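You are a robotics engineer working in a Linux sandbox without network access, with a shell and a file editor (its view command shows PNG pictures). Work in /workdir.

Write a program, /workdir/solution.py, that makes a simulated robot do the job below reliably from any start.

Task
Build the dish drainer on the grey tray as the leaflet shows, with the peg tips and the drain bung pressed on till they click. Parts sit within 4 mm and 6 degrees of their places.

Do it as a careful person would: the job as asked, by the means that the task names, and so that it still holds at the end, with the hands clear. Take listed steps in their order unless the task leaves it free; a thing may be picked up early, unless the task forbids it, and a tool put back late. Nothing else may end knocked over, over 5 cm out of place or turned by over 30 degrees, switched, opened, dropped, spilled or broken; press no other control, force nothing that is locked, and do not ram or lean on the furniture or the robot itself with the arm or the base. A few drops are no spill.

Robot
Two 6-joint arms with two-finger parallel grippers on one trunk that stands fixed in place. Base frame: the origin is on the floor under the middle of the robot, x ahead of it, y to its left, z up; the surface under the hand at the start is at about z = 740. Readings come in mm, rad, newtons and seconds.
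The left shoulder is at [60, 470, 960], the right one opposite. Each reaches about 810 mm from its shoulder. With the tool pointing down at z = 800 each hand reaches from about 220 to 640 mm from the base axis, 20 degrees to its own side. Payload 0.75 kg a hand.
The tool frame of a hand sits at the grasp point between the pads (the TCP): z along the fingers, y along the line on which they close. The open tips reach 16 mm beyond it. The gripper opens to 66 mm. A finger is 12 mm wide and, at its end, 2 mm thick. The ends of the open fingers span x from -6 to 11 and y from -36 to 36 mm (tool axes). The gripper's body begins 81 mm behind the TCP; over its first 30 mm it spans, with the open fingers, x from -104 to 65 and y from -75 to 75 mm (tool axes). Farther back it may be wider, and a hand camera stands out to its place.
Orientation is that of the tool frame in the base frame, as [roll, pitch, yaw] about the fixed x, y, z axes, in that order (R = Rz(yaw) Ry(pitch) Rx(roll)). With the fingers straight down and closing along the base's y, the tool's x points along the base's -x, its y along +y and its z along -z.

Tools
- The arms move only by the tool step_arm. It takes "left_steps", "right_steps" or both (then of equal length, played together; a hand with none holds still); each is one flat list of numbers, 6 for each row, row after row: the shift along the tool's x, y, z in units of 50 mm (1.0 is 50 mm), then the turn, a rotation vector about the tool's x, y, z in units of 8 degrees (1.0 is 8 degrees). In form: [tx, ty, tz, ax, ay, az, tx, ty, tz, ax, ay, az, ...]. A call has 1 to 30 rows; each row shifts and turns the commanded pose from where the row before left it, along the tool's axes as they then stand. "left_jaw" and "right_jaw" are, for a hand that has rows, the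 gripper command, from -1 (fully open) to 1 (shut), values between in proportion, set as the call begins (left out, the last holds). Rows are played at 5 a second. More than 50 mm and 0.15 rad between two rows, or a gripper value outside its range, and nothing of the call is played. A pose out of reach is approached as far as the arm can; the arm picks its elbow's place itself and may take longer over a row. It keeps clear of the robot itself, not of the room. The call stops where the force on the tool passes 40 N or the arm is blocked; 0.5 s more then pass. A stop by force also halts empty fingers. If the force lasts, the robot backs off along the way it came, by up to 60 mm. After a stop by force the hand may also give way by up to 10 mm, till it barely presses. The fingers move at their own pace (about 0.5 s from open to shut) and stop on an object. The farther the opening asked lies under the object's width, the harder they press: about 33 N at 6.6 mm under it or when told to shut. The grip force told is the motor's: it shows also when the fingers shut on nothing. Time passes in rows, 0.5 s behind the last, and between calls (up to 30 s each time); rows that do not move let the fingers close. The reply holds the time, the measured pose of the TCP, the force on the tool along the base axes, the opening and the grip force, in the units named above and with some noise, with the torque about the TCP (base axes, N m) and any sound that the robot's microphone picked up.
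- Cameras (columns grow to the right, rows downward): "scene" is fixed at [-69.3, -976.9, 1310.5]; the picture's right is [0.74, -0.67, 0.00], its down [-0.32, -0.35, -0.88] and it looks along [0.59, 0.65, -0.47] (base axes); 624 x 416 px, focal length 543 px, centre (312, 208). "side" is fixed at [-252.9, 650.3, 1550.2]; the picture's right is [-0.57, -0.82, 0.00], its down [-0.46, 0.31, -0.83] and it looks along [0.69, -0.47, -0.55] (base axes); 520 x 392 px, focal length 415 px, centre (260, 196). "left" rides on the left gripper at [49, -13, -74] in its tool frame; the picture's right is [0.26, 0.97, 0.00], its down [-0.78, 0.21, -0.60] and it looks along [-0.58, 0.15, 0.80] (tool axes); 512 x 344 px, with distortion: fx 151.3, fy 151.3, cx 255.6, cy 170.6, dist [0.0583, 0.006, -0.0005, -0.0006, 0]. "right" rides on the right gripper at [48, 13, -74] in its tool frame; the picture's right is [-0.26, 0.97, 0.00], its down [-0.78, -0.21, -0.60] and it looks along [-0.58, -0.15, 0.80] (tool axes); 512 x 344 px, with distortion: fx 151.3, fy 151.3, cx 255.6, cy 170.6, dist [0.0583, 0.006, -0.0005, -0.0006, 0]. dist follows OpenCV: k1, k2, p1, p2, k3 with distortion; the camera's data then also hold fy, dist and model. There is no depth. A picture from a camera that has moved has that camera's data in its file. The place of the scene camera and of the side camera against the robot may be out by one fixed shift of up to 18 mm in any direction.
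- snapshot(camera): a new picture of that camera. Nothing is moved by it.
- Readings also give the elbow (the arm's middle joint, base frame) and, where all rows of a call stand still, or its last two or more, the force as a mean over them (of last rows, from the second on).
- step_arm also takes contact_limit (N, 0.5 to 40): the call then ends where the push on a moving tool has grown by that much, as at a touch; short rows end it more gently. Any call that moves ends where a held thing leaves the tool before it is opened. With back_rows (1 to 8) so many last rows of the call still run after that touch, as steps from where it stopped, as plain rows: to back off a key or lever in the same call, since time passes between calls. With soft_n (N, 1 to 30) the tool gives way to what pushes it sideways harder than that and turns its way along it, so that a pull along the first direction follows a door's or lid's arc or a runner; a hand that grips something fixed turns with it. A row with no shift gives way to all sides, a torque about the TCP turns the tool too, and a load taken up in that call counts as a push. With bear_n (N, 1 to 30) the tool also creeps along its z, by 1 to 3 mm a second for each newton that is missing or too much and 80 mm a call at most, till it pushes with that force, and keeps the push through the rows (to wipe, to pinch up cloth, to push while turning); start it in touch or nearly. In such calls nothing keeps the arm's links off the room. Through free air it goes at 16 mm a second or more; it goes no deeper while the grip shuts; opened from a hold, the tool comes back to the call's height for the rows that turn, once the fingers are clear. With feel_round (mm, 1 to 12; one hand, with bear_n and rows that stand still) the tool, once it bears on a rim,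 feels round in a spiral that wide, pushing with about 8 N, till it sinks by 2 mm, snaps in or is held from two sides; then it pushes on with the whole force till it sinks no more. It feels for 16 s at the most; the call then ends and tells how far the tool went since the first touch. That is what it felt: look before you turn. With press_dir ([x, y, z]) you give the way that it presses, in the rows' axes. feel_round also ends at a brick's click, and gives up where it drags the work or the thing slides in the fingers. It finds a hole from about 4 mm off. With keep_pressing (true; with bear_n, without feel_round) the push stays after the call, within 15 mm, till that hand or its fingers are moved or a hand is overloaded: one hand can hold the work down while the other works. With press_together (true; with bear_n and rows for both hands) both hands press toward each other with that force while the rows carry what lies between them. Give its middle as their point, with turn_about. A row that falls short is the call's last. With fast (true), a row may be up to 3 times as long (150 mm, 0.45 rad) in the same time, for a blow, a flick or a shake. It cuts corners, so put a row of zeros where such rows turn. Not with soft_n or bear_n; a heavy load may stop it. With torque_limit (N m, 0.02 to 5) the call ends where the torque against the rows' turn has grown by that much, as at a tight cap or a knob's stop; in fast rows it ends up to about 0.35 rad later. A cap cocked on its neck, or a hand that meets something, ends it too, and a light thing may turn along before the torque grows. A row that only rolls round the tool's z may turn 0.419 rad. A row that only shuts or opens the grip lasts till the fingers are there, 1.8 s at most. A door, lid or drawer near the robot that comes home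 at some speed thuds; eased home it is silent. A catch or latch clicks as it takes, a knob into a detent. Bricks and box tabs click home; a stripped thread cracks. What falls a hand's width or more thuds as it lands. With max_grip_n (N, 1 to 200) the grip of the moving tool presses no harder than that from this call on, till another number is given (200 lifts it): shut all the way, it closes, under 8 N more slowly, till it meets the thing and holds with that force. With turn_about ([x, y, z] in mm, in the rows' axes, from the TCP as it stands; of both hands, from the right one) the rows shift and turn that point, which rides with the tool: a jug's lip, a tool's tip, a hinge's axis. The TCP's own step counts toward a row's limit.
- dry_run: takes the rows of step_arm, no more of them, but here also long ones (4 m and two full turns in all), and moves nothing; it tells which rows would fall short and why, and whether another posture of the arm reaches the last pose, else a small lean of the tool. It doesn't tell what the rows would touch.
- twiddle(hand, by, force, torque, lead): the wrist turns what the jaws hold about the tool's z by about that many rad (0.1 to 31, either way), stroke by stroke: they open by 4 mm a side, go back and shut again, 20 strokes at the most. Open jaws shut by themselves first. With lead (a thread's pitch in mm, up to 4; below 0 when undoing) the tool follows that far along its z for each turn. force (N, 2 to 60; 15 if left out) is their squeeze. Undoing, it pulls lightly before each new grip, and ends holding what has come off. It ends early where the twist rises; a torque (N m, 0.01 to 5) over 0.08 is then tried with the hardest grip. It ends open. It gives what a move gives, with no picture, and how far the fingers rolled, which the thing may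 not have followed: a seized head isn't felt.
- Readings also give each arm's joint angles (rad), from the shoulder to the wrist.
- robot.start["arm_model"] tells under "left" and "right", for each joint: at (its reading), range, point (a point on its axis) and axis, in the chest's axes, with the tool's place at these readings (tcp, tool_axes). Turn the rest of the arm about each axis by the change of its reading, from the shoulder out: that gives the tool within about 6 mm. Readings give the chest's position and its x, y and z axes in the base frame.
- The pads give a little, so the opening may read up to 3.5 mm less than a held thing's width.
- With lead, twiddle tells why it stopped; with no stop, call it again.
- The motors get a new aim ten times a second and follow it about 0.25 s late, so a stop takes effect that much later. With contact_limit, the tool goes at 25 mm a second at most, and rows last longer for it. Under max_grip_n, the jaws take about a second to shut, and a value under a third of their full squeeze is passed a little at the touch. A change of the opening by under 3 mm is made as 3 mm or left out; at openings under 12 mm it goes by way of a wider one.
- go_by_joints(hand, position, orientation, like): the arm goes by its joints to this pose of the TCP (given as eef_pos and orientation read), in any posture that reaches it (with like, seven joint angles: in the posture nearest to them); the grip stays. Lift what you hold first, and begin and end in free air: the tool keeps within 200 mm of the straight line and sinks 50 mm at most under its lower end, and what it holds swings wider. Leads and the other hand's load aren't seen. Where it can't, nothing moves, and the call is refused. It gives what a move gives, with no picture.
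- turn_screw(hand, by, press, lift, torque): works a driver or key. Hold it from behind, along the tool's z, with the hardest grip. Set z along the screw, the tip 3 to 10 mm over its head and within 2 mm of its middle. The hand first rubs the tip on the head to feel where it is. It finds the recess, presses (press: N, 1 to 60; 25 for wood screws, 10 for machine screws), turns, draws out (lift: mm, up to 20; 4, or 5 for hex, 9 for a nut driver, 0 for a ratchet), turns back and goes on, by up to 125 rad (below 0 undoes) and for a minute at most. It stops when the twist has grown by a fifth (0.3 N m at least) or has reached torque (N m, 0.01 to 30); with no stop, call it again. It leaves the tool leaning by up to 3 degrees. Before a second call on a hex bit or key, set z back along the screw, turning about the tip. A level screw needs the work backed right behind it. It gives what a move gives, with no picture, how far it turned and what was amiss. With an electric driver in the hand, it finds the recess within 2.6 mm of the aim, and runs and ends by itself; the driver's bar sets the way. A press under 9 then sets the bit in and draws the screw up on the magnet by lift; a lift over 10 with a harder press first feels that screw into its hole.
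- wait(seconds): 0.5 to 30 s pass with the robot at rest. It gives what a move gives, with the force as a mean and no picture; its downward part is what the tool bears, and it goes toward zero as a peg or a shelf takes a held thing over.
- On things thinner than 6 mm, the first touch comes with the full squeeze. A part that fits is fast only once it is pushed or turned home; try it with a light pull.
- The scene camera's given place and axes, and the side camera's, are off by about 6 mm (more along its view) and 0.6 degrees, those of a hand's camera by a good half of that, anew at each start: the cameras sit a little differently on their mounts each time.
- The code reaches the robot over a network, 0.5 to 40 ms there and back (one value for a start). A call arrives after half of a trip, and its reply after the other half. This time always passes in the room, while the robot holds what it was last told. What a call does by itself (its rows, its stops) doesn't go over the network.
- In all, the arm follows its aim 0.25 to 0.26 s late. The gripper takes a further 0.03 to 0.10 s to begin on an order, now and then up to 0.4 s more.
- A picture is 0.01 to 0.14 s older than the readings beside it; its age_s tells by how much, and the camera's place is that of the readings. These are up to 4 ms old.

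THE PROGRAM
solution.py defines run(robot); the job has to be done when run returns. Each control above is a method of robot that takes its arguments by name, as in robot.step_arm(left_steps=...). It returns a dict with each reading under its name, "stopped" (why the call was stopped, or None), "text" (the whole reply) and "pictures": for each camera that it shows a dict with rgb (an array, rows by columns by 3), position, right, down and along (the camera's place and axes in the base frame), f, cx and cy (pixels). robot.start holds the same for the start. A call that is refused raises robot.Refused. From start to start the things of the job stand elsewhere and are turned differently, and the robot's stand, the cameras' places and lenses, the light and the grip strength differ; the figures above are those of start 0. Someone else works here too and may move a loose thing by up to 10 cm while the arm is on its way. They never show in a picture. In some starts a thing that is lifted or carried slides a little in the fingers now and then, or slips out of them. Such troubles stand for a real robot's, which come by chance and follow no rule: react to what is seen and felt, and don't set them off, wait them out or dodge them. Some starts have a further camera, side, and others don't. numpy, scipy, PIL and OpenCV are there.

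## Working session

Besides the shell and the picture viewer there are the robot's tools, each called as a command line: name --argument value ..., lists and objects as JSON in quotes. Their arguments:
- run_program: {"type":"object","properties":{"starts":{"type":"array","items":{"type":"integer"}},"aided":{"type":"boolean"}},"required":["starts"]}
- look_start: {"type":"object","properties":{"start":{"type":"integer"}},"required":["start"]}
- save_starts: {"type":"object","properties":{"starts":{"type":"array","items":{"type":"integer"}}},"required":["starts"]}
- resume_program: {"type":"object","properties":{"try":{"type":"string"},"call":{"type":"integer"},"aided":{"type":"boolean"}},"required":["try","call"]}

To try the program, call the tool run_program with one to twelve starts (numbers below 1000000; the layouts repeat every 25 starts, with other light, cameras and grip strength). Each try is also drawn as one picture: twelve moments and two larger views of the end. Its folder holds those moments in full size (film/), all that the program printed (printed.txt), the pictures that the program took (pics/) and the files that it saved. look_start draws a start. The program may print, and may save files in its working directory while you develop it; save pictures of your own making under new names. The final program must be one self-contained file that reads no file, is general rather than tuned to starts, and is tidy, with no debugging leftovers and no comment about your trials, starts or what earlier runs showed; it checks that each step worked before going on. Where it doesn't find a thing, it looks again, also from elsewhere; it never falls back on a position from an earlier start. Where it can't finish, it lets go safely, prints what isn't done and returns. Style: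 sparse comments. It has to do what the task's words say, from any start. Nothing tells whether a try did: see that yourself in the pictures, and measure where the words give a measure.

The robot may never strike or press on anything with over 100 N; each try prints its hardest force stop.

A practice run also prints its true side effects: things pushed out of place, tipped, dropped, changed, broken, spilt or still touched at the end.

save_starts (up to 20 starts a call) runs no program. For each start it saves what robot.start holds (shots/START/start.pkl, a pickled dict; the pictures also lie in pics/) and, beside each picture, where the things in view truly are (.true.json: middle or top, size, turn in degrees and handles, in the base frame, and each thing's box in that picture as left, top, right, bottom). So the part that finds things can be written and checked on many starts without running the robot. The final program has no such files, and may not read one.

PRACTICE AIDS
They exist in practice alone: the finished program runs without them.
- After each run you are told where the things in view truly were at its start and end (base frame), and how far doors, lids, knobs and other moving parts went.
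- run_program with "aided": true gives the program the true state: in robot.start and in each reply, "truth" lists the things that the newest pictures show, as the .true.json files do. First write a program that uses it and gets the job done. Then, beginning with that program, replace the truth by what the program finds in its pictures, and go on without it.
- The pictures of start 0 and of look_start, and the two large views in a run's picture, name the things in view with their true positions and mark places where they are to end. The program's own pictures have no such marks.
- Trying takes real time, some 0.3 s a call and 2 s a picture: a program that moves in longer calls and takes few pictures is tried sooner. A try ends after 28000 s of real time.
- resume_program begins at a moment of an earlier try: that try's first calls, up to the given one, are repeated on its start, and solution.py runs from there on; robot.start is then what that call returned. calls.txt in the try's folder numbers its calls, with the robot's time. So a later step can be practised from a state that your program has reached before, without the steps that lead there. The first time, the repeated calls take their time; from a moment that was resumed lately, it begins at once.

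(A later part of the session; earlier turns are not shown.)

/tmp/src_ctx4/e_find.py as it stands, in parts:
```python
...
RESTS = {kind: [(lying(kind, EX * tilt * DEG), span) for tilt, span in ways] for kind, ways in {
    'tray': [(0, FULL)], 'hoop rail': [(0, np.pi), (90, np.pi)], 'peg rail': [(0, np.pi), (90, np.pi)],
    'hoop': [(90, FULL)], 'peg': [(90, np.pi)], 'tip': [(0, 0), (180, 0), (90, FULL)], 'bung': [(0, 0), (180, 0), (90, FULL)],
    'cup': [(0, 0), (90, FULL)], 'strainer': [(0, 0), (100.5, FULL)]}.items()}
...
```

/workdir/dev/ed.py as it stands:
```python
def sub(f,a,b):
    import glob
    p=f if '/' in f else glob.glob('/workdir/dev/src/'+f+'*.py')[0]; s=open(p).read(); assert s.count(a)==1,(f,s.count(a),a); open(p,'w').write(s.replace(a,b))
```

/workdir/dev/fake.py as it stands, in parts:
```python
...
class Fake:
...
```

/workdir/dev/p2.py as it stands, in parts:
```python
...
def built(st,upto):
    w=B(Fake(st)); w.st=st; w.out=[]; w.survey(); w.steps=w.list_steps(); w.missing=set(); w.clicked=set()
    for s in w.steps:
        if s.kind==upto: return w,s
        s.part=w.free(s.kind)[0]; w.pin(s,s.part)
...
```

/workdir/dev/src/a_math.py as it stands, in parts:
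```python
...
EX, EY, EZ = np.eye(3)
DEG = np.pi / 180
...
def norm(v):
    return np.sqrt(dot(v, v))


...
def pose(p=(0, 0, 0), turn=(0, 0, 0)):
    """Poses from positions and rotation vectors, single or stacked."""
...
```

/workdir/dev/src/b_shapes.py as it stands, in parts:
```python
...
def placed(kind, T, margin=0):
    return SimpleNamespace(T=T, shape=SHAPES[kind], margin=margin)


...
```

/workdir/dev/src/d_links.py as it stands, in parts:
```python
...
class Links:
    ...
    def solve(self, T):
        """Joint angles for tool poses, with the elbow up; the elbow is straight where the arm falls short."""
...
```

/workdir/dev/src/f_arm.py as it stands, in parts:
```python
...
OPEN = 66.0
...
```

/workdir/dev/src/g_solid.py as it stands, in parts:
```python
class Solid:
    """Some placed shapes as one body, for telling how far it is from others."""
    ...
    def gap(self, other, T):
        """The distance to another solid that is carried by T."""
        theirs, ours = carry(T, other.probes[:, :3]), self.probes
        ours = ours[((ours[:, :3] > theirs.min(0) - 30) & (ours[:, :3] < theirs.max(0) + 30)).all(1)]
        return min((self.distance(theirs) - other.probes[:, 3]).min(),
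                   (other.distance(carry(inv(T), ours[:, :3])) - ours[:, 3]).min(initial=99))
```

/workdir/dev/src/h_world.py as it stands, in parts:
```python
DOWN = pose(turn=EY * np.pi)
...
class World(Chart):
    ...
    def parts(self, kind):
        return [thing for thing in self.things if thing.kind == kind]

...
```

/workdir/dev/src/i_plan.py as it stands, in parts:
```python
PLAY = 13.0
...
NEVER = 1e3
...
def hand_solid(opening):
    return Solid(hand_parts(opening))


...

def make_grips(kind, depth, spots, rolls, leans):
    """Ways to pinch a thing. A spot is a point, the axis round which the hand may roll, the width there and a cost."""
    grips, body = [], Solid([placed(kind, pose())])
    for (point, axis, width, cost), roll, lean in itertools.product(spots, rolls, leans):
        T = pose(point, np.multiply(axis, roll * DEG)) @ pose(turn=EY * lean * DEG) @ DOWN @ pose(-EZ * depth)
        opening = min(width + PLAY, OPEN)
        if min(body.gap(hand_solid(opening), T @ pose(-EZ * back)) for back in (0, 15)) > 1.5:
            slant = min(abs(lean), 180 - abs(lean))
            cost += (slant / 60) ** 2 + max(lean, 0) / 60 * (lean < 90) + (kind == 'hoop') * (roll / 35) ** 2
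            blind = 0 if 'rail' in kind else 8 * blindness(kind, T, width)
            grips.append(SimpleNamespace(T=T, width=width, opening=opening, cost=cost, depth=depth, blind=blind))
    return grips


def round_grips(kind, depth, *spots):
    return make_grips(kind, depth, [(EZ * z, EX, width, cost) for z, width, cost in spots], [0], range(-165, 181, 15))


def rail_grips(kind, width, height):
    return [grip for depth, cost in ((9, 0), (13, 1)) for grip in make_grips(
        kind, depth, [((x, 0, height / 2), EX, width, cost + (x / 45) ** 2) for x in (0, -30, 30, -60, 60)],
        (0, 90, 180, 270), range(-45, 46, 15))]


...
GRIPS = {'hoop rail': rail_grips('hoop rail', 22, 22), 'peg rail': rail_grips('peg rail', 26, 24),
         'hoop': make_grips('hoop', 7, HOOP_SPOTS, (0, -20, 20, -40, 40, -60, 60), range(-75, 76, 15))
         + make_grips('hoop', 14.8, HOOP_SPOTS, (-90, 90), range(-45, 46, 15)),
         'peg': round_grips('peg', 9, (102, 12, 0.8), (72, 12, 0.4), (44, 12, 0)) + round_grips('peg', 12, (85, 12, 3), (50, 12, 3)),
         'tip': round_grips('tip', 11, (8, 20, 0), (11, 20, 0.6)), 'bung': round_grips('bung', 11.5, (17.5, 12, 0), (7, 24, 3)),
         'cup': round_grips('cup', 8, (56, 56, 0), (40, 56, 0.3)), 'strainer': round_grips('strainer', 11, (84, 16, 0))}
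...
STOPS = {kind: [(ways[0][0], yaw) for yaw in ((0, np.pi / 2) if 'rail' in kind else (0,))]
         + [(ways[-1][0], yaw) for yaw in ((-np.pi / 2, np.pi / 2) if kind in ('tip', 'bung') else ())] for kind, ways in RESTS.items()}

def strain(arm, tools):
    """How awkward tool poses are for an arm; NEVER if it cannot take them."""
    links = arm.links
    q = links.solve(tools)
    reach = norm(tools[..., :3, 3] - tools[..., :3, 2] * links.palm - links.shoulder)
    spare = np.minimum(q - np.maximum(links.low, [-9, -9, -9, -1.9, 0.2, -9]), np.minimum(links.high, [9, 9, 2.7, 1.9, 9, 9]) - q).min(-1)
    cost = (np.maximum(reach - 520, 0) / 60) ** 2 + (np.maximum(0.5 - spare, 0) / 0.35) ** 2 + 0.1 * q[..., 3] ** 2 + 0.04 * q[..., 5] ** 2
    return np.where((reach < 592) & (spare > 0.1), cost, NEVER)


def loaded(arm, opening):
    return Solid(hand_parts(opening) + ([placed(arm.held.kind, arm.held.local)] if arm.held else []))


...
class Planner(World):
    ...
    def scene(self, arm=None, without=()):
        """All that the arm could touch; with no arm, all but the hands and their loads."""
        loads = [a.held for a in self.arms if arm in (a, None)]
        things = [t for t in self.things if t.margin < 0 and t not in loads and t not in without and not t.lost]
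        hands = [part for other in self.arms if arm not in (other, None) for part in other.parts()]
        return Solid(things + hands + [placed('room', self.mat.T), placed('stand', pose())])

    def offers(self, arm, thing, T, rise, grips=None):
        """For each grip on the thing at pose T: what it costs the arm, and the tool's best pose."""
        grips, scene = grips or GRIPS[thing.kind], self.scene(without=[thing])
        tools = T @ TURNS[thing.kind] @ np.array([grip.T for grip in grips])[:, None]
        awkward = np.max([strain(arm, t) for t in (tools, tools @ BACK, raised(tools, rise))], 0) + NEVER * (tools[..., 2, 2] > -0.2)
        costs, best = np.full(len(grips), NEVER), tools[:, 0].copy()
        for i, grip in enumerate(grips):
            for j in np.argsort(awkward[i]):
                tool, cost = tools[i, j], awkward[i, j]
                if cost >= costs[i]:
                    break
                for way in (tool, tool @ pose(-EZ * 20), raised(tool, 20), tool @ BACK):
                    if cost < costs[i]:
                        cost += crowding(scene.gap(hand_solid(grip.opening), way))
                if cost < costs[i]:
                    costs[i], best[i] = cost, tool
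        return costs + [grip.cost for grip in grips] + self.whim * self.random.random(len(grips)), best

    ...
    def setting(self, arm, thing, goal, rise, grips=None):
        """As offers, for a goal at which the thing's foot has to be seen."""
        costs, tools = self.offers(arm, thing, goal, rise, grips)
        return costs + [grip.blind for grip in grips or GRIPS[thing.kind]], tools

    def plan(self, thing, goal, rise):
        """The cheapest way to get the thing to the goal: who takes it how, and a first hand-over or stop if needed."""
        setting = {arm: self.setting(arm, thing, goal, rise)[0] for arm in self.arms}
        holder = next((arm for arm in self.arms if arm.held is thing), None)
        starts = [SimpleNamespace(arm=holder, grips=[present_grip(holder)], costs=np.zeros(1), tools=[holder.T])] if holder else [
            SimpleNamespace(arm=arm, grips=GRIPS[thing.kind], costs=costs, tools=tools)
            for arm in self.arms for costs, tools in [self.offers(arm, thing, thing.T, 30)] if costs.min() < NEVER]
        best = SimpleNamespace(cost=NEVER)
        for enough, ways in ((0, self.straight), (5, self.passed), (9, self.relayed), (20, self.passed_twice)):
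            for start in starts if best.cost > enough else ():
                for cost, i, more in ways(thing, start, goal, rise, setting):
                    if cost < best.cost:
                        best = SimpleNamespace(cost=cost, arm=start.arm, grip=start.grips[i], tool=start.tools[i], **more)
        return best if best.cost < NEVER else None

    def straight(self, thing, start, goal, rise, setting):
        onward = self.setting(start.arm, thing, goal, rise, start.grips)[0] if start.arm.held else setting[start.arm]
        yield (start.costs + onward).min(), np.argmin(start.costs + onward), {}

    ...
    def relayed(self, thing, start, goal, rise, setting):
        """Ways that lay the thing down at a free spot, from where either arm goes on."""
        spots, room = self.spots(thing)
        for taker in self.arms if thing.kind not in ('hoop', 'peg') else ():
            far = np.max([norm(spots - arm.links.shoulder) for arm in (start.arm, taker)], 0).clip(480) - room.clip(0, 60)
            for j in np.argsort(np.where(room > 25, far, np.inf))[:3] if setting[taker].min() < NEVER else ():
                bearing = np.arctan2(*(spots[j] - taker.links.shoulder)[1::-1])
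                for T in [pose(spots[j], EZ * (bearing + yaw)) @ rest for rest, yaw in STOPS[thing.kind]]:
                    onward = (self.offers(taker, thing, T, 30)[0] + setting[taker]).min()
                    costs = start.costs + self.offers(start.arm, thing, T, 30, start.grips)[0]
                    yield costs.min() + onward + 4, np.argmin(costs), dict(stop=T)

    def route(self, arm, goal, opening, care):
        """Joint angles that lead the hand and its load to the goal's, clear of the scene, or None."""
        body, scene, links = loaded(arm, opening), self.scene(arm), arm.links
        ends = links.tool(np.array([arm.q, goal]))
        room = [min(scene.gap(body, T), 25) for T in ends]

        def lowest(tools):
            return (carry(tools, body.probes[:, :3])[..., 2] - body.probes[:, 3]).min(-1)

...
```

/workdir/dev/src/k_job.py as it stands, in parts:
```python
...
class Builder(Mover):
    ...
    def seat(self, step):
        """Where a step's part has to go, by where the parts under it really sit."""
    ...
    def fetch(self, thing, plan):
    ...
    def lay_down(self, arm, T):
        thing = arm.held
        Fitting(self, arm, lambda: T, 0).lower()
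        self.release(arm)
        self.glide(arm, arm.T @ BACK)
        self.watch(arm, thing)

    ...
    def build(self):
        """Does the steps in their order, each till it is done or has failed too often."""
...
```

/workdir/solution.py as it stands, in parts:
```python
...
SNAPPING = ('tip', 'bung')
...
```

```bash
cd /workdir; cat dev/exp/log.py dev/exp/e3.py dev/fake.py dev/build.py dev/ed.py dev/n.sh dev/notes.py dev/p2.py dev/lib.py dev/redo.py dev/ov.py
```

```text
import pickle, time
class Tap:
    """Wraps the robot and records all."""
    def __init__(s,robot): s.r=robot; s.start=robot.start; s.log=[]; s.n=s.pics=0; s.Refused=robot.Refused
    def __getattr__(s,name):
        def f(**k):
            s.n+=1
            try: r=getattr(s.r,name)(**k)
            except s.Refused as e: s.log.append(('refused',s.n,name,k,str(e))); raise
            c=dict(r); c.pop('truth',None)
            if c.get('pictures'):
                c['pictures']={n:{**p,'rgb':s.pics} for n,p in c['pictures'].items()}; s.pics+=1
            s.log.append(('call',s.n,name,k,c)); return r
        return f
    def note(s,*a): s.log.append(('note',s.n)+a)
    def dump(s): pickle.dump((s.start,s.log),open('log.pkl','wb'))
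def state(w):
    return dict(things=[(t.kind,t.T,t.match,t.shown) for t in w.things],lost=[t.lost for t in w.things],cpu=time.process_time(),arms={a.hand:dict(T=a.T,q=a.q,bias=a.bias,camera=a.camera.T,aim=a.aim,width=a.width,held=None if a.held is None else w.things.index(a.held)) for a in w.arms})
def plain(x):
    if isinstance(x,Arm): return x.hand
    if isinstance(x,SimpleNamespace): return {k:plain(v) for k,v in vars(x).items()}
    return x
_look=Mover.look
def look(s,arm,*u):
    v=_look(s,arm,*u); s.robot.note('look',arm.hand,state(s),[s.things.index(t) for t in u]); return v
Mover.look=look
_find=World.find
def find(s,t,m,*a):
    q=_find(s,t,m,*a); s.robot.note('find',t.kind,s.things.index(t),q,t.T,len(m.views)); return q
World.find=find
Builder.trace=lambda s,*a: s.robot.note(*map(plain,a))
def run(robot):
    tap=Tap(robot); w=Builder(tap); t0=time.time()
    try: w.build(); w.finish()
    except Exception as e:
        import traceback; tap.note('error',traceback.format_exc()); print('ERR',repr(e))
    tap.note('end',state(w)); tap.dump(); print('done',sum(s.part is not None for s in w.steps),'setbacks',sum(l[0]=='note' and l[2]=='setback' for l in tap.log),'calls',tap.n,'cpu',round(time.process_time()),'wall',round(time.time()-t0))
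"""Logic test: perfect arms, no vision. python dev/fake.py starts..."""
import sys; sys.path.insert(0,'/workdir/dev')
from lib import *
import json
SAG*=0; FRICTION*=0; LOAD_FRICTION*=0; GIVE*=0.1
NAME={'drainer tray':'tray','cutlery cup':'cup','lift out strainer':'strainer','peg tip':'tip'}
class Refused(Exception): pass
class Fake:
    Refused=Refused
    def __init__(s,st):
        s.start=pickle.load(open(f'/workdir/shots/{st}/start.pkl','rb')); s.L={h:Links(s.start,h) for h in('left','right')}
        s.q={h:s.L[h].angles(s.start,h) for h in s.L}; s.w={h:66. for h in s.L}; s.expect={}; s.n=0; s.rows=0
    def snapshot(s,camera): return s.start
    def reply(s):
        r=dict(stopped=None,text=''); s.n+=1
        for h in s.L:
            T=s.L[h].tool(s.q[h]); r[h+'_eef_pos']=T[:3,3]; r[h+'_orientation']=Rotation.from_matrix(T[:3,:3]).as_euler('xyz')
            r[h+'_joint angles']=np.insert(s.q[h]*s.L[h].signs,2,0); r[h+'_width']=s.w[h]; r[h+'_ft_force']=[0,0,0]
        return r
    def go_by_joints(s,hand,position,orientation,like):
        s.q[hand]=np.array(like)[JOINTS]*s.L[hand].signs; return s.reply()
    def step_arm(s,**k):
        for h in s.L:
            if h+'_steps' in k:
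                T=s.L[h].tool(s.q[h]); rows=np.reshape(k[h+'_steps'],(-1,6)); s.rows+=len(rows)
                assert len(rows)<=30 and norm(rows[:,:3],axis=1).max()<=1 and norm(rows[:,3:],axis=1).max()*8*DEG<=.15
                for r in rows: T=T@pose(r[:3]*50,r[3:]*8*DEG)
                s.q[h]=s.L[h].solve(T)
                if h+'_jaw' in k: o=(1-k[h+'_jaw'])*33; s.w[h]=o if o>1 else s.expect[h]
        return s.reply()
def truth(st):
    T={}
    for f in glob.glob(f'/workdir/shots/{st}/pics/*.true.json'):
        d=json.load(open(f)); d=d if isinstance(d,list) else d.get('things',d)
        for t in d: T[(t['name'],tuple(np.round(t['centre'])))]=t
    return list(T.values())
FOUND=pickle.load(open('/workdir/dev/found.pkl','rb')) if os.path.exists('/workdir/dev/found.pkl') else {}
class B(Builder):
    def survey(w):
        T=truth(w.st); H=[t for t in T if t['name']=='plate hoop']
        w.mat=Thing(w,'mat',None,pose((*np.mean([t['centre'] for t in H],0)[:2],750),EZ*(H[0]['yaw']+90)*DEG),[1]*6); w.holder=Thing(w,'holder',w.mat,pose(),[1]*6)
        for kind,slots in (('hoop',HOOP_SLOTS),('peg',PEG_SLOTS)):
            for S in slots: Thing(w,kind,w.holder,S,[1]*6)
        add=lambda k,X: Thing(w,k,w.mat,inv(w.mat.T)@X,[1]*6)
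        if w.st%25 in FOUND:
            for k,X in FOUND[w.st%25]: add(k,X)
        else:
            for t in T:
                k=NAME.get(t['name'],t['name'])
                if k in LOOSE or k=='tray':
                    add(k,w.top_outward(k,pose(t['centre'],EZ*t['yaw']*DEG)@pose(turn=EX*t['tilt']*DEG)@pose(-SHAPES[k].middle)))
            for p in ((-230,100,0),(-200,20,0))[:3-len(w.parts('tip'))]: Thing(w,'tip',w.mat,pose(p),[1]*6)
            Thing(w,'bung',w.mat,pose((-235,-640,0)),[1]*6)
        w.tray=w.parts('tray')[0]
    def look(w,arm,*u):
        for t in w.things: t.match,t.shown=.8,50
        return SimpleNamespace(frozen=lambda g:None)
    def locate(w,t): t.lost=False; return True
    def close_on(w,arm,thing,grip,rel): w.robot.expect[arm.hand]=grip.width; super().close_on(arm,thing,grip,rel)
    def trace(w,*a):
        if a[0]=='push': w.clicks+=1
        if a[0]=='plan':
            p=a[2]; w.out.append(a[1][0]+('r' if 'rail' in a[1] else '')+':'+f"{p.arm.hand[0].upper()}{'>' if hasattr(p,'passing') else '_' if hasattr(p,'stop') else ''}{p.cost:.0f}")
        if a[0]=='setback':
            w.out.append('['+a[1]+']')
            if sum(o[0]=='[' for o in w.out)>3: raise KeyError
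if __name__=='__main__':
    for st in map(int,sys.argv[1:]):
        r=Fake(st); w=B(r); w.st=st; w.out=[]; t0=time.time()
        try: w.build(); w.finish()
        except KeyError: pass
        print(st,*w.out,'pending',len(w.review()),'calls',r.n,'rows',r.rows,f'{time.time()-t0:.0f}s',flush=True)
import glob,sys
parts=[open(f).read().strip('\n') for f in sorted(glob.glob('/workdir/dev/src/*.py'))]
extra=[open(f).read().strip('\n') for f in sys.argv[1:]]
open('/workdir/solution.py','w').write('\n\n\n'.join(parts+extra)+'\n')
def sub(f,a,b):
    import glob
    p=f if '/' in f else glob.glob('/workdir/dev/src/'+f+'*.py')[0]; s=open(p).read(); assert s.count(a)==1,(f,s.count(a),a); open(p,'w').write(s.replace(a,b))
#!/bin/bash
python /workdir/dev/notes.py "$@" | sed 's/np.float64//g; s/\([0-9]\.[0-9][0-9]\)[0-9]*/\1/g; s/  */ /g' | cut -c1-${W:-130}
import sys,pickle,numpy as np,re
np.set_printoptions(precision=2,suppress=True,linewidth=200)
def short(x):
    if isinstance(x,np.ndarray) and x.shape==(4,4):
        return f'T{x[:3,3].round(1).tolist()}z{x[:3,2].round(2).tolist()}'.replace(', ',',')
    if isinstance(x,(float,np.floating)): return f'{x:.2f}'
    if isinstance(x,dict): return '{..}'
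    if isinstance(x,str) and 'left_eef_pos' in x:
        return ' | '.join(l for l in x.split('\n') if not re.match(r'(left_|right_|chest|time|right joints|left joints|stopped)',l))
    return str(x).replace(', ',',')
if __name__=='__main__':
    s,log=pickle.load(open(sys.argv[1]+'/log.pkl','rb')); a=int(sys.argv[2]) if len(sys.argv)>2 else 0; b=int(sys.argv[3]) if len(sys.argv)>3 else 9999; keep=sys.argv[4:]
    for l in log:
        if l[0]=='note' and l[2]!='look' and a<=l[1]<=b and (not keep or l[2] in keep): print(l[1],*[short(x) for x in (l[2:-1] if l[2]=='down' else l[2:])])
from fake import *
def built(st,upto):
    w=B(Fake(st)); w.st=st; w.out=[]; w.survey(); w.steps=w.list_steps(); w.missing=set(); w.clicked=set()
    for s in w.steps:
        if s.kind==upto: return w,s
        s.part=w.free(s.kind)[0]; w.pin(s,s.part)
def why(w,thing,T,rise,n=6):
    scene=w.scene(without=[thing]); G=GRIPS[thing.kind]
    for arm in w.arms:
        rows=[]
        for g in G:
            for U in TURNS[thing.kind]:
                tool=T@U@g.T
                if tool[2,2]>-.1: continue
                reach=max(norm(t[:3,3]-t[:3,2]*arm.links.palm-arm.links.shoulder) for t in (tool,tool@BACK,raised(tool,rise)))
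                if reach>615: continue
                st=max(float(strain(arm,t)) for t in (tool,tool@BACK,raised(tool,rise)))
                gaps=[scene.gap(hand_solid(g.opening),x) for x in (tool,tool@pose(-EZ*20),raised(tool,20),tool@BACK)]
                rows.append((max(reach-592,0)/3+max(1.2-min(gaps),0)+(st>=NEVER and reach<592)*3,reach,st,np.round(gaps,1),g.width,g.cost+g.blind,tool[:3,2].round(2),arm.links.solve(tool).round(2)))
        rows.sort(key=lambda r:r[0])
        for r in rows[:n]: print(arm.hand,*[round(float(x),1) if np.ndim(x)==0 else x for x in r])
if __name__=='__main__':
    for st in (19,23):
        w,s=built(st,'bung'); print(st,'tray',w.tray.T[:3,3],rotvec(w.tray.T)/DEG,'seat',w.seat(s)[:3,3]); why(w,w.parts('bung')[0],w.seat(s),20,4)
    w,s=built(21,'hoop rail')
    for t in w.parts('hoop rail'): print(t.T[:3,3],rotvec(t.T)/DEG,'mat',w.mat.T[:3,3]); why(w,t,t.T,30,3)
import glob,os,sys,pickle,time
os.environ.setdefault('OMP_NUM_THREADS','1'); os.environ.setdefault('OPENBLAS_NUM_THREADS','1')
sys.path.insert(0,'/workdir/dev')
for _f in sorted(glob.glob('/workdir/dev/src/*.py')): exec(compile(open(_f).read(),_f,'exec'))
from show import sheet
np.set_printoptions(precision=2,suppress=True,linewidth=170)
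def overlay(chart,view,z=2,things=None,crop=None):
    im=cv2.resize(view.rgb,None,fx=z,fy=z,interpolation=cv2.INTER_CUBIC)
    for t,m in chart.visible(view,things or chart.things).items():
        _,u,n,w,_=view.trace(m,inv(view.camera.T)@t.T)
        for p in u[w>0]: cv2.circle(im,tuple(int(k) for k in np.rint(((p+.5)*z-.5)*8)),5+z,(255,0,255),-1,cv2.LINE_AA,3)
    return im if crop is None else im[crop[1]*z:crop[3]*z,crop[0]*z:crop[2]*z]
"""world_at(run,n): the map as logged at the last look before call n (poses only); views_at: frozen views."""
from ov import *
CACHE={}
def load(run):
    if run not in CACHE: CACHE.clear(); CACHE[run]=looks(run)
    return CACHE[run]
def world_at(run,n):
    s,log,L=load(run)
    class R:
        start=s
        def snapshot(self,camera): return s
    w=Builder(R()); st=L[max(k for k in L if k<=n)][2]
    for a in w.arms:
        d=st['arms'][a.hand]; a.errors=np.r_[d['bias'],np.zeros(6)]
        a.read([l[4] for l in log if l[0]=='call' and l[1]<=n and 'left_width' in l[4]][-1]); a.camera.local=inv(d['T'])@d['camera']
    for (k,T,m,sh),lost in list(zip(st['things'],st['lost']))[4:]:
        if k in('bench','mat'): t=w.mat=Thing(w,'mat',None,T,[0]*6)
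        else: t=Thing(w,k,w.mat,inv(w.mat.T)@T,[1,1,1,.01,.01,.01]); t.lost=lost
    if not w.parts('holder'): Thing(w,'holder',w.mat,pose(),[0]*6)
    w.holder,w.tray=w.parts('holder')[0],w.parts('tray')[0]
    for a in w.arms:
        d=st['arms'][a.hand]
        if d['held'] is not None: t=a.held=w.things[d['held']]; t.attach(a,inv(d['T'])@t.T,[1,1,1,.01,.01,.01])
    w.missing=set(); w.log=log
    return w
def views_at(run,ns,w):
    L=load(run)[2]; out=[]
    for n in ns:
        pic,hand,st,_=L[n]; v=View(decode(pic),SimpleNamespace(T=st['arms'][hand]['camera'])); i=0 if hand=='left' else 2
        v.fingers=[SimpleNamespace(kind=k,T=T,margin=1.5,shape=SHAPES[k]) for k,T,_,_ in st['things'][i:i+2]]; out.append(v.frozen(w.mat))
    return out
def crop(w,v,t,r=40,size=200,dots=True):
    u=np.clip(v.project(carry(inv(v.camera.T),middle(t))).astype(int),r,v.size-r-1)
    return cv2.resize(overlay(w,v,3,[t] if dots else [w.mat],(u[0]-r,u[1]-r,u[0]+r,u[1]+r)),(size,size),interpolation=cv2.INTER_AREA)
import sys; sys.path.insert(0,'/workdir/dev')
from lib import *
def loadlog(run):
    s,log=pickle.load(open(run+'/log.pkl','rb')); F=[f for f in sorted(glob.glob(run+'/pics/*.png'),key=lambda f:int(os.path.basename(f).split('_')[0])) if '/000_' not in f]
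    for l in log:
        for p in (l[4].get('pictures') or {}).values() if l[0]=='call' else ():
            if isinstance(p['rgb'],int): p['rgb']=F[p['rgb']]
    return s,log
def looks(run):
    s,log=loadlog(run); pic=None; out={}
    for l in log:
        if l[0]=='call' and l[4].get('pictures'): pic=list(l[4]['pictures'].values())[0]
        if l[0]=='note' and l[2]=='look': out[l[1]]=(pic,l[3],l[4],l[5])
    return s,log,out
def decode(pic): return {**pic,'rgb':cv2.imread(pic['rgb'])[...,::-1].copy() if isinstance(pic['rgb'],str) else cv2.imdecode(pic['rgb'],1)}
def draw(pic,hand,st,z=2,crop=(80,0,440,220),dots=True):
    c=Chart(); v=View(decode(pic),SimpleNamespace(T=st['arms'][hand]['camera']))
    for k,T,m,sh in st['things']:
        t=Thing(c,k,None,T,[1]*6); t.margin=1.5 if 'finger' in k else -.3
    im=cv2.resize(v.rgb,None,fx=z,fy=z,interpolation=cv2.INTER_CUBIC)
    if dots:
      for t,m in c.visible(v,c.things).items():
        _,u,n,w,_=v.trace(m,inv(v.camera.T)@t.T)
        for p in u[w>0]: cv2.circle(im,tuple(int(k) for k in np.rint(((p+.5)*z-.5)*8)),4+z,(255,0,255),-1,cv2.LINE_AA,3)
    return im[crop[1]*z:crop[3]*z,crop[0]*z:crop[2]*z]
if __name__=='__main__':
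    s,log,L=looks(sys.argv[1]); ns=[max(k for k in L if k<=int(a.rstrip('r'))) for a in sys.argv[2:]]
    sheet([draw(*L[n][:3],dots=not a.endswith('r')) for n,a in zip(ns,sys.argv[2:])],2 if len(ns)<7 else 3,'dev/v/a.png',labels=ns)
```

```bash
cd /workdir/dev; timeout 300 python p2.py
```

```text
19 tray [465. -61. 750.] [0. 0. 3.] seat [585.37 -26.65 755.  ]
left 18.5 554.6 1000.0 [-14.3  -8.6  -7.9  -8.1] 24.0 5.2 [ 0.47 -0.73 -0.5 ] [-0.68  1.13  1.02 -1.71  0.28  1.88]
left 19.0 598.1 1000.0 [-15.1 -15.7 -15.7  -8.6] 24.0 5.6 [ 0.22 -0.67 -0.71] [-0.64  1.3   0.52 -0.64  0.75 -2.17]
left 19.1 576.6 1000.0 [-10.9 -14.9  -4.7  -8.1] 24.0 5.2 [ 0.27 -0.82 -0.5 ] [-0.6   1.23  0.82 -1.33  0.57  1.65]
left 21.7 576.6 1000.0 [-17.5 -13.4 -15.7  -9.7] 24.0 6.3 [ 0.27 -0.82 -0.5 ] [-0.6   1.23  0.82 -1.33  0.57 -1.49]
right 15.5 610.9 1000.0 [-8.  -8.  -8.  11.9] 24.0 4.7 [-0.04  0.71 -0.71] [ 0.5   1.45  0.2   0.75  1.2  -1.3 ]
right 15.5 610.9 1000.0 [-8.  -8.  -8.  11.7] 24.0 5.6 [-0.04  0.71 -0.71] [0.5  1.45 0.2  0.75 1.2  1.84]
right 17.4 591.7 1000.0 [-13.2 -10.6  -9.8  -6.8] 24.0 4.4 [ 0.23  0.45 -0.87] [ 0.63  1.19  0.63  0.3   0.87 -0.61]
right 19.8 607.7 1000.0 [-13.3  -1.3   0.7   7.4] 24.0 4.4 [ 0.1   0.49 -0.87] [ 0.59  1.4   0.2   0.38  1.18 -0.85]
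23 tray [ 513. -181.  750.] [ 0.  0. 90.] seat [485. -59. 755.]
left 0.0 574.6 2.2 [ 1.9  8.3 11.3 16.4] 24.0 5.0 [ 0.25 -0.43 -0.87] [-0.87  1.08  0.84 -0.14  0.71 -2.88]
left 0.8 574.6 1.9 [ 0.4  6.9  9.3 13. ] 24.0 4.4 [ 0.25 -0.43 -0.87] [-0.87  1.08  0.84 -0.14  0.71  0.26]
left 2.7 600.1 1000.0 [ 1.9 12.6 12.1 18.2] 24.0 5.0 [-0.   -0.5  -0.87] [-0.78  1.26  0.47 -0.42  1.06 -2.21]
left 3.0 583.7 1000.0 [ 1.9  9.5 12.1 16.8] 24.0 5.0 [ 0.13 -0.48 -0.87] [-0.82  1.13  0.74 -0.32  0.83 -2.49]
right 0.7 594.1 1000.0 [ 2.1  2.8  2.8 11.2] 24.0 4.4 [-0. -0. -1.] [ 0.77  1.14  0.63 -0.    1.37  2.6 ]
right 0.7 594.1 1000.0 [2.1 3.7 3.7 4.8] 24.0 4.4 [ 0. -0. -1.] [ 0.77  1.14  0.63 -0.    1.37  1.03]
right 1.1 595.2 1000.0 [ 3.1  7.2  7.2 18.2] 12.0 3.5 [-0.  0. -1.] [ 0.77  1.12  0.63  0.    1.39 -2.37]
right 1.1 595.2 1000.0 [ 4.7  9.7  9.7 20.5] 12.0 3.5 [-0. -0. -1.] [ 0.77  1.12  0.63  0.    1.39 -2.63]
[ 471. -363.  750.] [ 0.  0. -1.] mat [563.33 151.   750.  ]
right 0.0 374.4 0.7 [ 2.6 22.  22.6 41.1] 22.0 0.1 [ 0.26 -0.   -0.97] [ 0.29  0.47  2.01 -0.2   0.42  0.48]
right 0.0 490.4 1.5 [ 2.6 22.  22.6 41.1] 22.0 0.1 [-0.26  0.   -0.97] [ 0.22  0.71  1.53  0.07  1.16 -2.93]
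right 0.0 428.2 0.0 [ 3.6 23.6 23.6 43.6] 22.0 0.0 [ 0. -0. -1.] [ 0.25  0.57  1.78 -0.    0.79  0.27]
[ 294. -325.  740.] [  0.   0. -90.] mat [563.33 151.   750.  ]
right 3.1 252.1 0.9 [-1.9 17.5 18.1 34. ] 22.0 1.3 [-0.    0.26 -0.97] [0.37 0.27 2.48 0.71 0.38 1.28]
right 3.1 318.1 0.1 [-1.9 17.5 18.1 34. ] 22.0 1.3 [-0.   -0.26 -0.97] [ 0.71  0.36  2.27 -0.31  0.7  -0.61]
right 3.1 264.3 1.0 [-1.9 17.5 18.1 34. ] 22.0 1.8 [-0.    0.26 -0.97] [0.47 0.29 2.44 0.68 0.37 1.41]
```

View /workdir/start0/pics/000_scene.png

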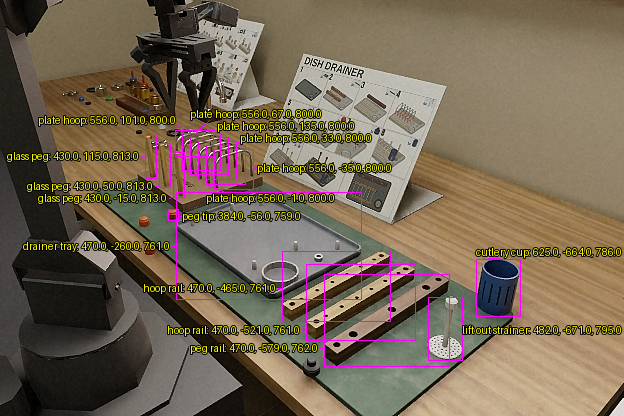

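```bash
cd /workdir/dev; cat > /tmp/e.py <<'EOF'
import sys; sys.path.insert(0,'/workdir/dev')
from ed import sub
sub('i_', '''def make_grips(kind, depth, spots, rolls, leans):
    """Ways to pinch a thing. A spot is a point, the axis round which the hand may roll, the width there and a cost."""
    grips, body = [], Solid([placed(kind, pose())])
    for (point, axis, width, cost), roll, lean in itertools.product(spots, rolls, leans):
        T = pose(point, np.multiply(axis, roll * DEG)) @ pose(turn=EY * lean * DEG) @ DOWN @ pose(-EZ * depth)
        opening = min(width + PLAY, OPEN)
        if min(body.gap(hand_solid(opening), T @ pose(-EZ * back)) for back in (0, 15)) > 1.5:
            slant = min(abs(lean), 180 - abs(lean))
            cost += (slant / 60) ** 2''', '''def make_grips(kind, depth, spots, rolls, leans, plays=(PLAY,)):
    """Ways to pinch a thing. A spot is a point, the axis round which the hand may roll, the width there and a cost."""
    grips, body = [], Solid([placed(kind, pose())])
    for (point, axis, width, cost), roll, lean, play in itertools.product(spots, rolls, leans, plays):
        T = pose(point, np.multiply(axis, roll * DEG)) @ pose(turn=EY * lean * DEG) @ DOWN @ pose(-EZ * depth)
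        opening = min(width + play, OPEN)
        if min(body.gap(hand_solid(opening), T @ pose(-EZ * back)) for back in (0, 15)) > 1.5:
            slant = min(abs(lean), 180 - abs(lean))
            cost += (PLAY - play) / 3 + (slant / 60) ** 2''')
sub('i_', '''    return make_grips(kind, depth, [(EZ * z, EX, width, cost) for z, width, cost in spots], [0], range(-165, 181, 15))''',
'''    return make_grips(kind, depth, [(EZ * z, EX, width, cost) for z, width, cost in spots], [0], range(-165, 181, 15),
                      (PLAY, PLAY / 2) if kind in SNAPPING else (PLAY,))''')
sub('i_', '((9, 0), (13, 1))', '((9, 0), (13, 1), (17.5, 2.5))')
sub('i_', '''    return np.where((reach < 592) & (spare > 0.1), cost, NEVER)''', '''    return np.where((reach < 597) & (spare > 0.1), cost + (np.maximum(reach - 585, 0) / 6) ** 2, NEVER)''')
sub('i_', '''(20, self.passed_twice)):''', '''(20, self.passed_twice), (40, self.cleared)):''')
sub('i_', '''    def route(self''', '''    def cleared(self, thing, start, goal, rise, setting):
        """Ways that only get the thing out into the open."""
        spots, room = self.spots(thing)
        far = norm(spots - start.arm.links.shoulder).clip(480) - room.clip(0, 60)
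        for j in np.argsort(np.where(room > 15, far, np.inf))[:2] if min(map(min, setting.values())) < NEVER else ():
            for (rest, _), yaw in itertools.product(RESTS[thing.kind], range(0, 360, 60)):
                T = pose(spots[j], EZ * yaw * DEG) @ rest
                costs = start.costs + self.offers(start.arm, thing, T, 30, start.grips)[0]
                yield costs.min() + 35, np.argmin(costs), dict(stop=T)

    def route(self''')
EOF
python /tmp/e.py; cat > p3.py <<'EOF'
from p2 import *
w,s=built(19,'bung'); b=w.parts('bung')[0]; T0=w.tray.local.copy()
for r in (30,45,60,80):
    out=[]
    for a in range(0,360,30):
        w.tray.local=pose((r*np.cos(a*DEG),r*np.sin(a*DEG),0))@T0
        out.append([int(min(w.setting(arm,b,w.seat(s),20)[0].min(),99)) for arm in w.arms])
    print(r,out)
for y in (-25,-15,15,25):
  for sh in ((0,0,0),(-30,-30,0)):
    w.tray.local=pose(sh)@T0@pose(turn=EZ*y*DEG); print(y,sh,[int(min(w.setting(arm,b,w.seat(s),20)[0].min(),99)) for arm in w.arms])
EOF
timeout 500 python p3.py; timeout 400 python fake.py 21 23
```

```text
30 [[99, 99], [99, 99], [99, 99], [99, 99], [99, 99], [99, 99], [99, 99], [99, 99], [99, 99], [99, 99], [99, 99], [99, 99]]
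45 [[99, 99], [99, 99], [99, 99], [99, 99], [99, 99], [99, 99], [99, 99], [99, 99], [99, 99], [99, 99], [99, 99], [99, 99]]
60 [[99, 99], [99, 99], [99, 99], [99, 99], [99, 99], [99, 99], [99, 99], [99, 6], [99, 6], [99, 99], [99, 99], [99, 99]]
80 [[99, 99], [99, 99], [99, 99], [99, 99], [99, 99], [99, 99], [99, 6], [99, 5], [99, 5], [99, 99], [99, 99], [99, 99]]
-25 (0, 0, 0) [99, 8]
-25 (-30, -30, 0) [99, 5]
-15 (0, 0, 0) [99, 99]
-15 (-30, -30, 0) [99, 6]
15 (0, 0, 0) [99, 99]
15 (-30, -30, 0) [99, 99]
25 (0, 0, 0) [99, 99]
25 (-30, -30, 0) [99, 99]Traceback (most recent call last):
  File "/workdir/dev/fake.py", line 70, in <module>
    try: w.build(); w.finish()
         ~~~~~~~^^
  File "/workdir/dev/src/k_job.py", line 363, in build
    self.attempt(pending[0])
    ~~~~~~~~~~~~^^^^^^^^^^^^
  File "/workdir/dev/src/k_job.py", line 300, in attempt
    self.fetch(thing, plan)
    ~~~~~~~~~~^^^^^^^^^^^^^
  File "/workdir/dev/src/k_job.py", line 199, in fetch
    self.come_over(arm, thing.T @ relative @ BACK, plan.grip.opening)
    ~~~~~~~~~~~~~~^^^^^^^^^^^^^^^^^^^^^^^^^^^^^^^^^^^^^^^^^^^^^^^^^^^
  File "/workdir/dev/src/k_job.py", line 175, in come_over
    self.travel(arm, above, opening)
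    ~~~~~~~~~~~^^^^^^^^^^^^^^^^^^^^^
  File "/workdir/dev/src/j_moves.py", line 33, in travel
    return self.checked(arm, arm.follow(path, opening))
                             ~~~~~~~~~~^^^^^^^^^^^^^^^
  File "/workdir/dev/src/f_arm.py", line 149, in follow
    return self.play(np.array(aims + aims[-1:] * rest), opening, **options)
           ~~~~~~~~~^^^^^^^^^^^^^^^^^^^^^^^^^^^^^^^^^^^^^^^^^^^^^^^^^^^^^^^
  File "/workdir/dev/src/f_arm.py", line 136, in play
    reply = self.world.call('step_arm', **{self.hand + '_steps': rows.ravel().tolist()}, **options)
  File "/workdir/dev/src/h_world.py", line 42, in call
    reply = getattr(self.robot, tool)(**arguments)
  File "/workdir/dev/fake.py", line 26, in step_arm
    assert len(rows)<=30 and norm(rows[:,:3],axis=1).max()<=1 and norm(rows[:,3:],axis=1).max()*8*DEG<=.15
                             ~~~~^^^^^^^^^^^^^^^^^^^
TypeError: norm() got an unexpected keyword argument 'axis'
```

```bash
cd /workdir/dev; time timeout 200 python -c "
from fake import *
import faulthandler; faulthandler.dump_traceback_later(100,exit=True)
class C(B):
    def trace(w,*a):
        n=len(w.out); super().trace(*a); print(*w.out[n:],end=' ' if len(w.out)>n else '',flush=True)
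w=C(Fake(17)); w.st=17; w.out=[]; w.build()
"
```

```text
hr:R0 hr:R0 pr:R0 h:R4 h:R4 h:R6 h:L>7 h:R2 h:L>7 h:R2 h:L>7 h:R2 p:R0 p:R1 p:R2 t:R_35 t:R4 t:R5 t:R_36 Timeout (0:01:40)!
Thread 0x00007fd2c1ec8780 (most recent call first):
  <invalid frame>

real	1m43.464s
user	1m43.040s
sys	0m0.360s
```

```bash
cd /workdir/dev; cat > p4.py <<'EOF'
from p2 import *
w,s=built(17,'tip')
print(len(GRIPS['tip']),len(GRIPS['bung']),len(GRIPS['hoop']))
for t in w.parts('tip'):
    t0=time.time(); p=w.plan(t,w.seat(s),23); print(t.T[:3,3],t.T[2,2],p.cost,p.arm.hand,getattr(p,'stop',np.eye(4))[:3,2:].T,time.time()-t0)
t=[t for t in w.parts('tip') if t.T[2,2]<0][0]
for arm in w.arms:
    c,T=w.offers(arm,t,t.T,30); print(arm.hand,[(int(np.round(np.degrees(np.arccos(-g.T[2,2])))),round(float(x),1)) for g,x in zip(GRIPS['tip'],c) if x<NEVER])
    c,T=w.setting(arm,t,w.seat(s),23); print(' set',[(int(np.round(np.degrees(np.arccos(-g.T[2,2])))),round(float(x),1)) for g,x in zip(GRIPS['tip'],c) if x<NEVER])
EOF
timeout 500 python p4.py
```

```text
96 53 467
[275. -62. 757.] -0.9999999999999994 35.36656080280357 right [[   0.     -0.     -1.  ]
 [ 410.25 -507.38  766.  ]] 53.80296087265015
[336.78 154.   750.  ] 1.0 5.331584822176373 right [[0. 0. 1.]
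 [0. 0. 0.]] 0.7578716278076172
[365.38  73.49 750.  ] 1.0 3.905498819346615 right [[0. 0. 1.]
 [0. 0. 0.]] 0.8395566940307617
left [(165, 0.6), (165, 2.8), (150, 0.7), (150, 2.8), (135, 1.5), (135, 3.7), (150, 0.9), (150, 3.1), (165, 0.6), (165, 2.7), (180, 1.8), (180, 4.0), (165, 1.9), (165, 4.0)]
 set []
right [(165, 0.1), (165, 2.3), (150, 0.6), (150, 2.7), (135, 2.2), (135, 4.3), (150, 0.9), (150, 3.1), (165, 0.5), (165, 2.6), (180, 0.1), (180, 2.3), (165, 1.4), (165, 3.6)]
 set [(60, 3.6), (60, 5.7), (45, 2.8), (45, 4.9), (30, 2.0), (30, 4.2), (15, 2.0), (15, 4.2), (15, 2.8), (15, 4.9), (30, 2.9), (30, 5.1), (45, 3.3), (45, 5.5), (60, 4.4), (60, 6.6), (75, 7.1), (75, 9.3), (60, 3.4), (60, 5.6), (45, 2.9), (45, 5.1), (30, 2.8), (30, 4.9), (15, 2.8), (15, 4.9), (15, 3.4), (15, 5.6), (30, 3.7), (30, 5.8), (45, 4.2), (45, 6.4), (60, 5.0), (60, 7.1), (75, 7.7), (75, 9.8)]
```

```bash
cd /workdir/dev; cat > /tmp/e.py <<'EOF'
import sys; sys.path.insert(0,'/workdir/dev')
from ed import sub
sub('i_', '''    def offers(self, arm, thing, T, rise, grips=None):
        """For each grip on the thing at pose T: what it costs the arm, and the tool's best pose."""''',
'''    def offers(self, arm, thing, T, rise, grips=None, besides=0):
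        """For each grip on the thing at pose T: what it costs the arm, besides other costs, and the tool's best pose."""''')
sub('i_', '''        costs, best = np.full(len(grips), NEVER), tools[:, 0].copy()
''', '''        awkward += np.reshape(besides, (-1, 1))
        costs, best = np.full(len(grips), NEVER), tools[:, 0].copy()
''')
sub('i_', '''        costs, tools = self.offers(arm, thing, goal, rise, grips)
        return costs + [grip.blind for grip in grips or GRIPS[thing.kind]], tools
''', '''        return self.offers(arm, thing, goal, rise, grips, [grip.blind for grip in grips or GRIPS[thing.kind]])[0]
''')
sub('i_', "{arm: self.setting(arm, thing, goal, rise)[0] for", "{arm: self.setting(arm, thing, goal, rise) for")
sub('i_', "self.setting(start.arm, thing, goal, rise, start.grips)[0] if", "self.setting(start.arm, thing, goal, rise, start.grips) if")
sub('i_', '''                    onward = (self.offers(taker, thing, T, 30)[0] + setting[taker]).min()
                    costs = start.costs + self.offers(start.arm, thing, T, 30, start.grips)[0]
                    yield costs.min() + onward + 4, np.argmin(costs), dict(stop=T)
''', '''                    costs = self.offers(start.arm, thing, T, 30, start.grips, start.costs)[0]
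                    if costs.min() < NEVER:
                        onward = self.offers(taker, thing, T, 30, None, setting[taker])[0]
                        yield costs.min() + onward.min() + 4, np.argmin(costs), dict(stop=T)
''')
sub('i_', '''                costs = start.costs + self.offers(start.arm, thing, T, 30, start.grips)[0]
                yield costs.min() + 35''', '''                costs = self.offers(start.arm, thing, T, 30, start.grips, start.costs)[0]
                yield costs.min() + 35''')
sub('i_', "for yaw in ((-np.pi / 2, np.pi / 2) if kind in ('tip', 'bung') else ())]", "for yaw in (np.arange(4) * np.pi / 2 if kind in SNAPPING else ())]")
sub('/workdir/dev/p3.py', "20)[0].min(),99)) for arm in w.arms])\n    print", "20).min(),99)) for arm in w.arms])\n    print")
EOF
python /tmp/e.py; timeout 500 python p4.py | head -4; timeout 400 python fake.py 17 18
```

```text
96 53 467
[275. -62. 757.] -0.9999999999999994 11.637160765305747 right [[   0.12    0.99    0.  ]
 [ 374.33 -514.72  759.94]] 3.030308246612549
[336.78 154.   750.  ] 1.0 5.331584822176373 right [[0. 0. 1.]
17 hr:R0 hr:R0 pr:R0 h:R4 h:R4 h:R6 h:L>7 h:R2 h:L>7 h:R2 h:L>7 h:R2 p:R0 p:R1 p:R2 t:R_12 [no clear way] t:R_11 [no clear way] t:R_13 [no clear way] t:R_12 [no clear way] pending 6 calls 303 rows 1322 41s
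18 hr:R0 hr:R0 pr:R0 h:R3 h:R4 h:R5 h:L>7 h:R2 h:L>7 h:R2 h:L>7 h:R3 p:R0 p:R1 p:R2 t:R4 t:R6 t:R5 b:R4 c:R0 s:R0 pending 0 calls 429 rows 1795 29sTraceback (most recent call last):
  File "/workdir/dev/p4.py", line 9, in <module>
    c,T=w.setting(arm,t,w.seat(s),23); print(' set',[(int(np.round(np.degrees(np.arccos(-g.T[2,2])))),round(float(x),1)) for g,x in zip(GRIPS['tip'],c) if x<NEVER])
    ^^^
ValueError: too many values to unpack (expected 2)
```

```bash
cd /workdir/dev; cat > p5.py <<'EOF'
from p2 import *
import traceback
w,s=built(17,'tip')
t=[t for t in w.parts('tip') if t.T[2,2]<0][0]
p=w.plan(t,w.seat(s),23); print(p.tool,p.arm.hand, p.grip.T[:3,2]); w.whim=0
_t=w.travel
def travel(arm,T,o=None):
    print('travel',arm.hand,T[:3,3],T[:3,2],arm.links.solve(T),strain(arm,T),w.scene(arm).gap(loaded(arm,o or arm.width),T)); return _t(arm,T,o)
w.travel=travel
try: w.fetch(t,p); w.lay_down(p.arm,p.stop)
except Setback: traceback.print_exc()
print(p.arm.q)
EOF
timeout 500 python p5.py
```

```text
[[  0.3   -0.91  -0.3  278.29]
 [ -0.64  -0.42   0.64 -69.05]
 [ -0.71  -0.    -0.71 756.78]
 [  0.     0.     0.     1.  ]] right [-0.71  0.    0.71]
travel left [ 300.  470. 1060.] [ 0.  0. -1.] [ 0.   -0.39  1.96  0.    1.57  0.  ] 0.0 99.0
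travel right [291.73 -97.89 843.6 ] [-0.3   0.64 -0.71] [ 0.7   0.43  1.98  1.11  0.87 -2.13] 0.30480780428087595 32.352013
travel right [291.73 -97.89 788.6 ] [-0.3   0.64 -0.71] [ 0.7   0.58  1.98  1.23  0.81 -2.31] 0.3643011484183393 2.3262024
travel right [ 374.35 -514.5   779.72] [ 0.08  0.7  -0.71] [-0.56  0.55  2.09  0.82  1.07  0.51] 0.0772500396163413 4.710636
[ 0.78  0.59  1.94  1.26  0.78 -2.26]Traceback (most recent call last):
  File "/workdir/dev/p5.py", line 10, in <module>
    try: w.fetch(t,p); w.lay_down(p.arm,p.stop)
                       ~~~~~~~~~~^^^^^^^^^^^^^^
  File "/workdir/dev/src/k_job.py", line 230, in lay_down
    Fitting(self, arm, lambda: T, 0).lower()
    ~~~~~~~~~~~~~~~~~~~~~~~~~~~~~~~~~~~~~~^^
  File "/workdir/dev/src/k_job.py", line 77, in lower
    world.travel(self.arm, self.tool(travel + 12))
    ~~~~~~~~~~~~^^^^^^^^^^^^^^^^^^^^^^^^^^^^^^^^^^
  File "/workdir/dev/p5.py", line 8, in travel
    print('travel',arm.hand,T[:3,3],T[:3,2],arm.links.solve(T),strain(arm,T),w.scene(arm).gap(loaded(arm,o or arm.width),T)); return _t(arm,T,o)
                                                                                                                                     ~~^^^^^^^^^
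  File "/workdir/dev/src/j_moves.py", line 34, in travel
    raise Setback('no clear way')
lib.Setback: no clear way
```

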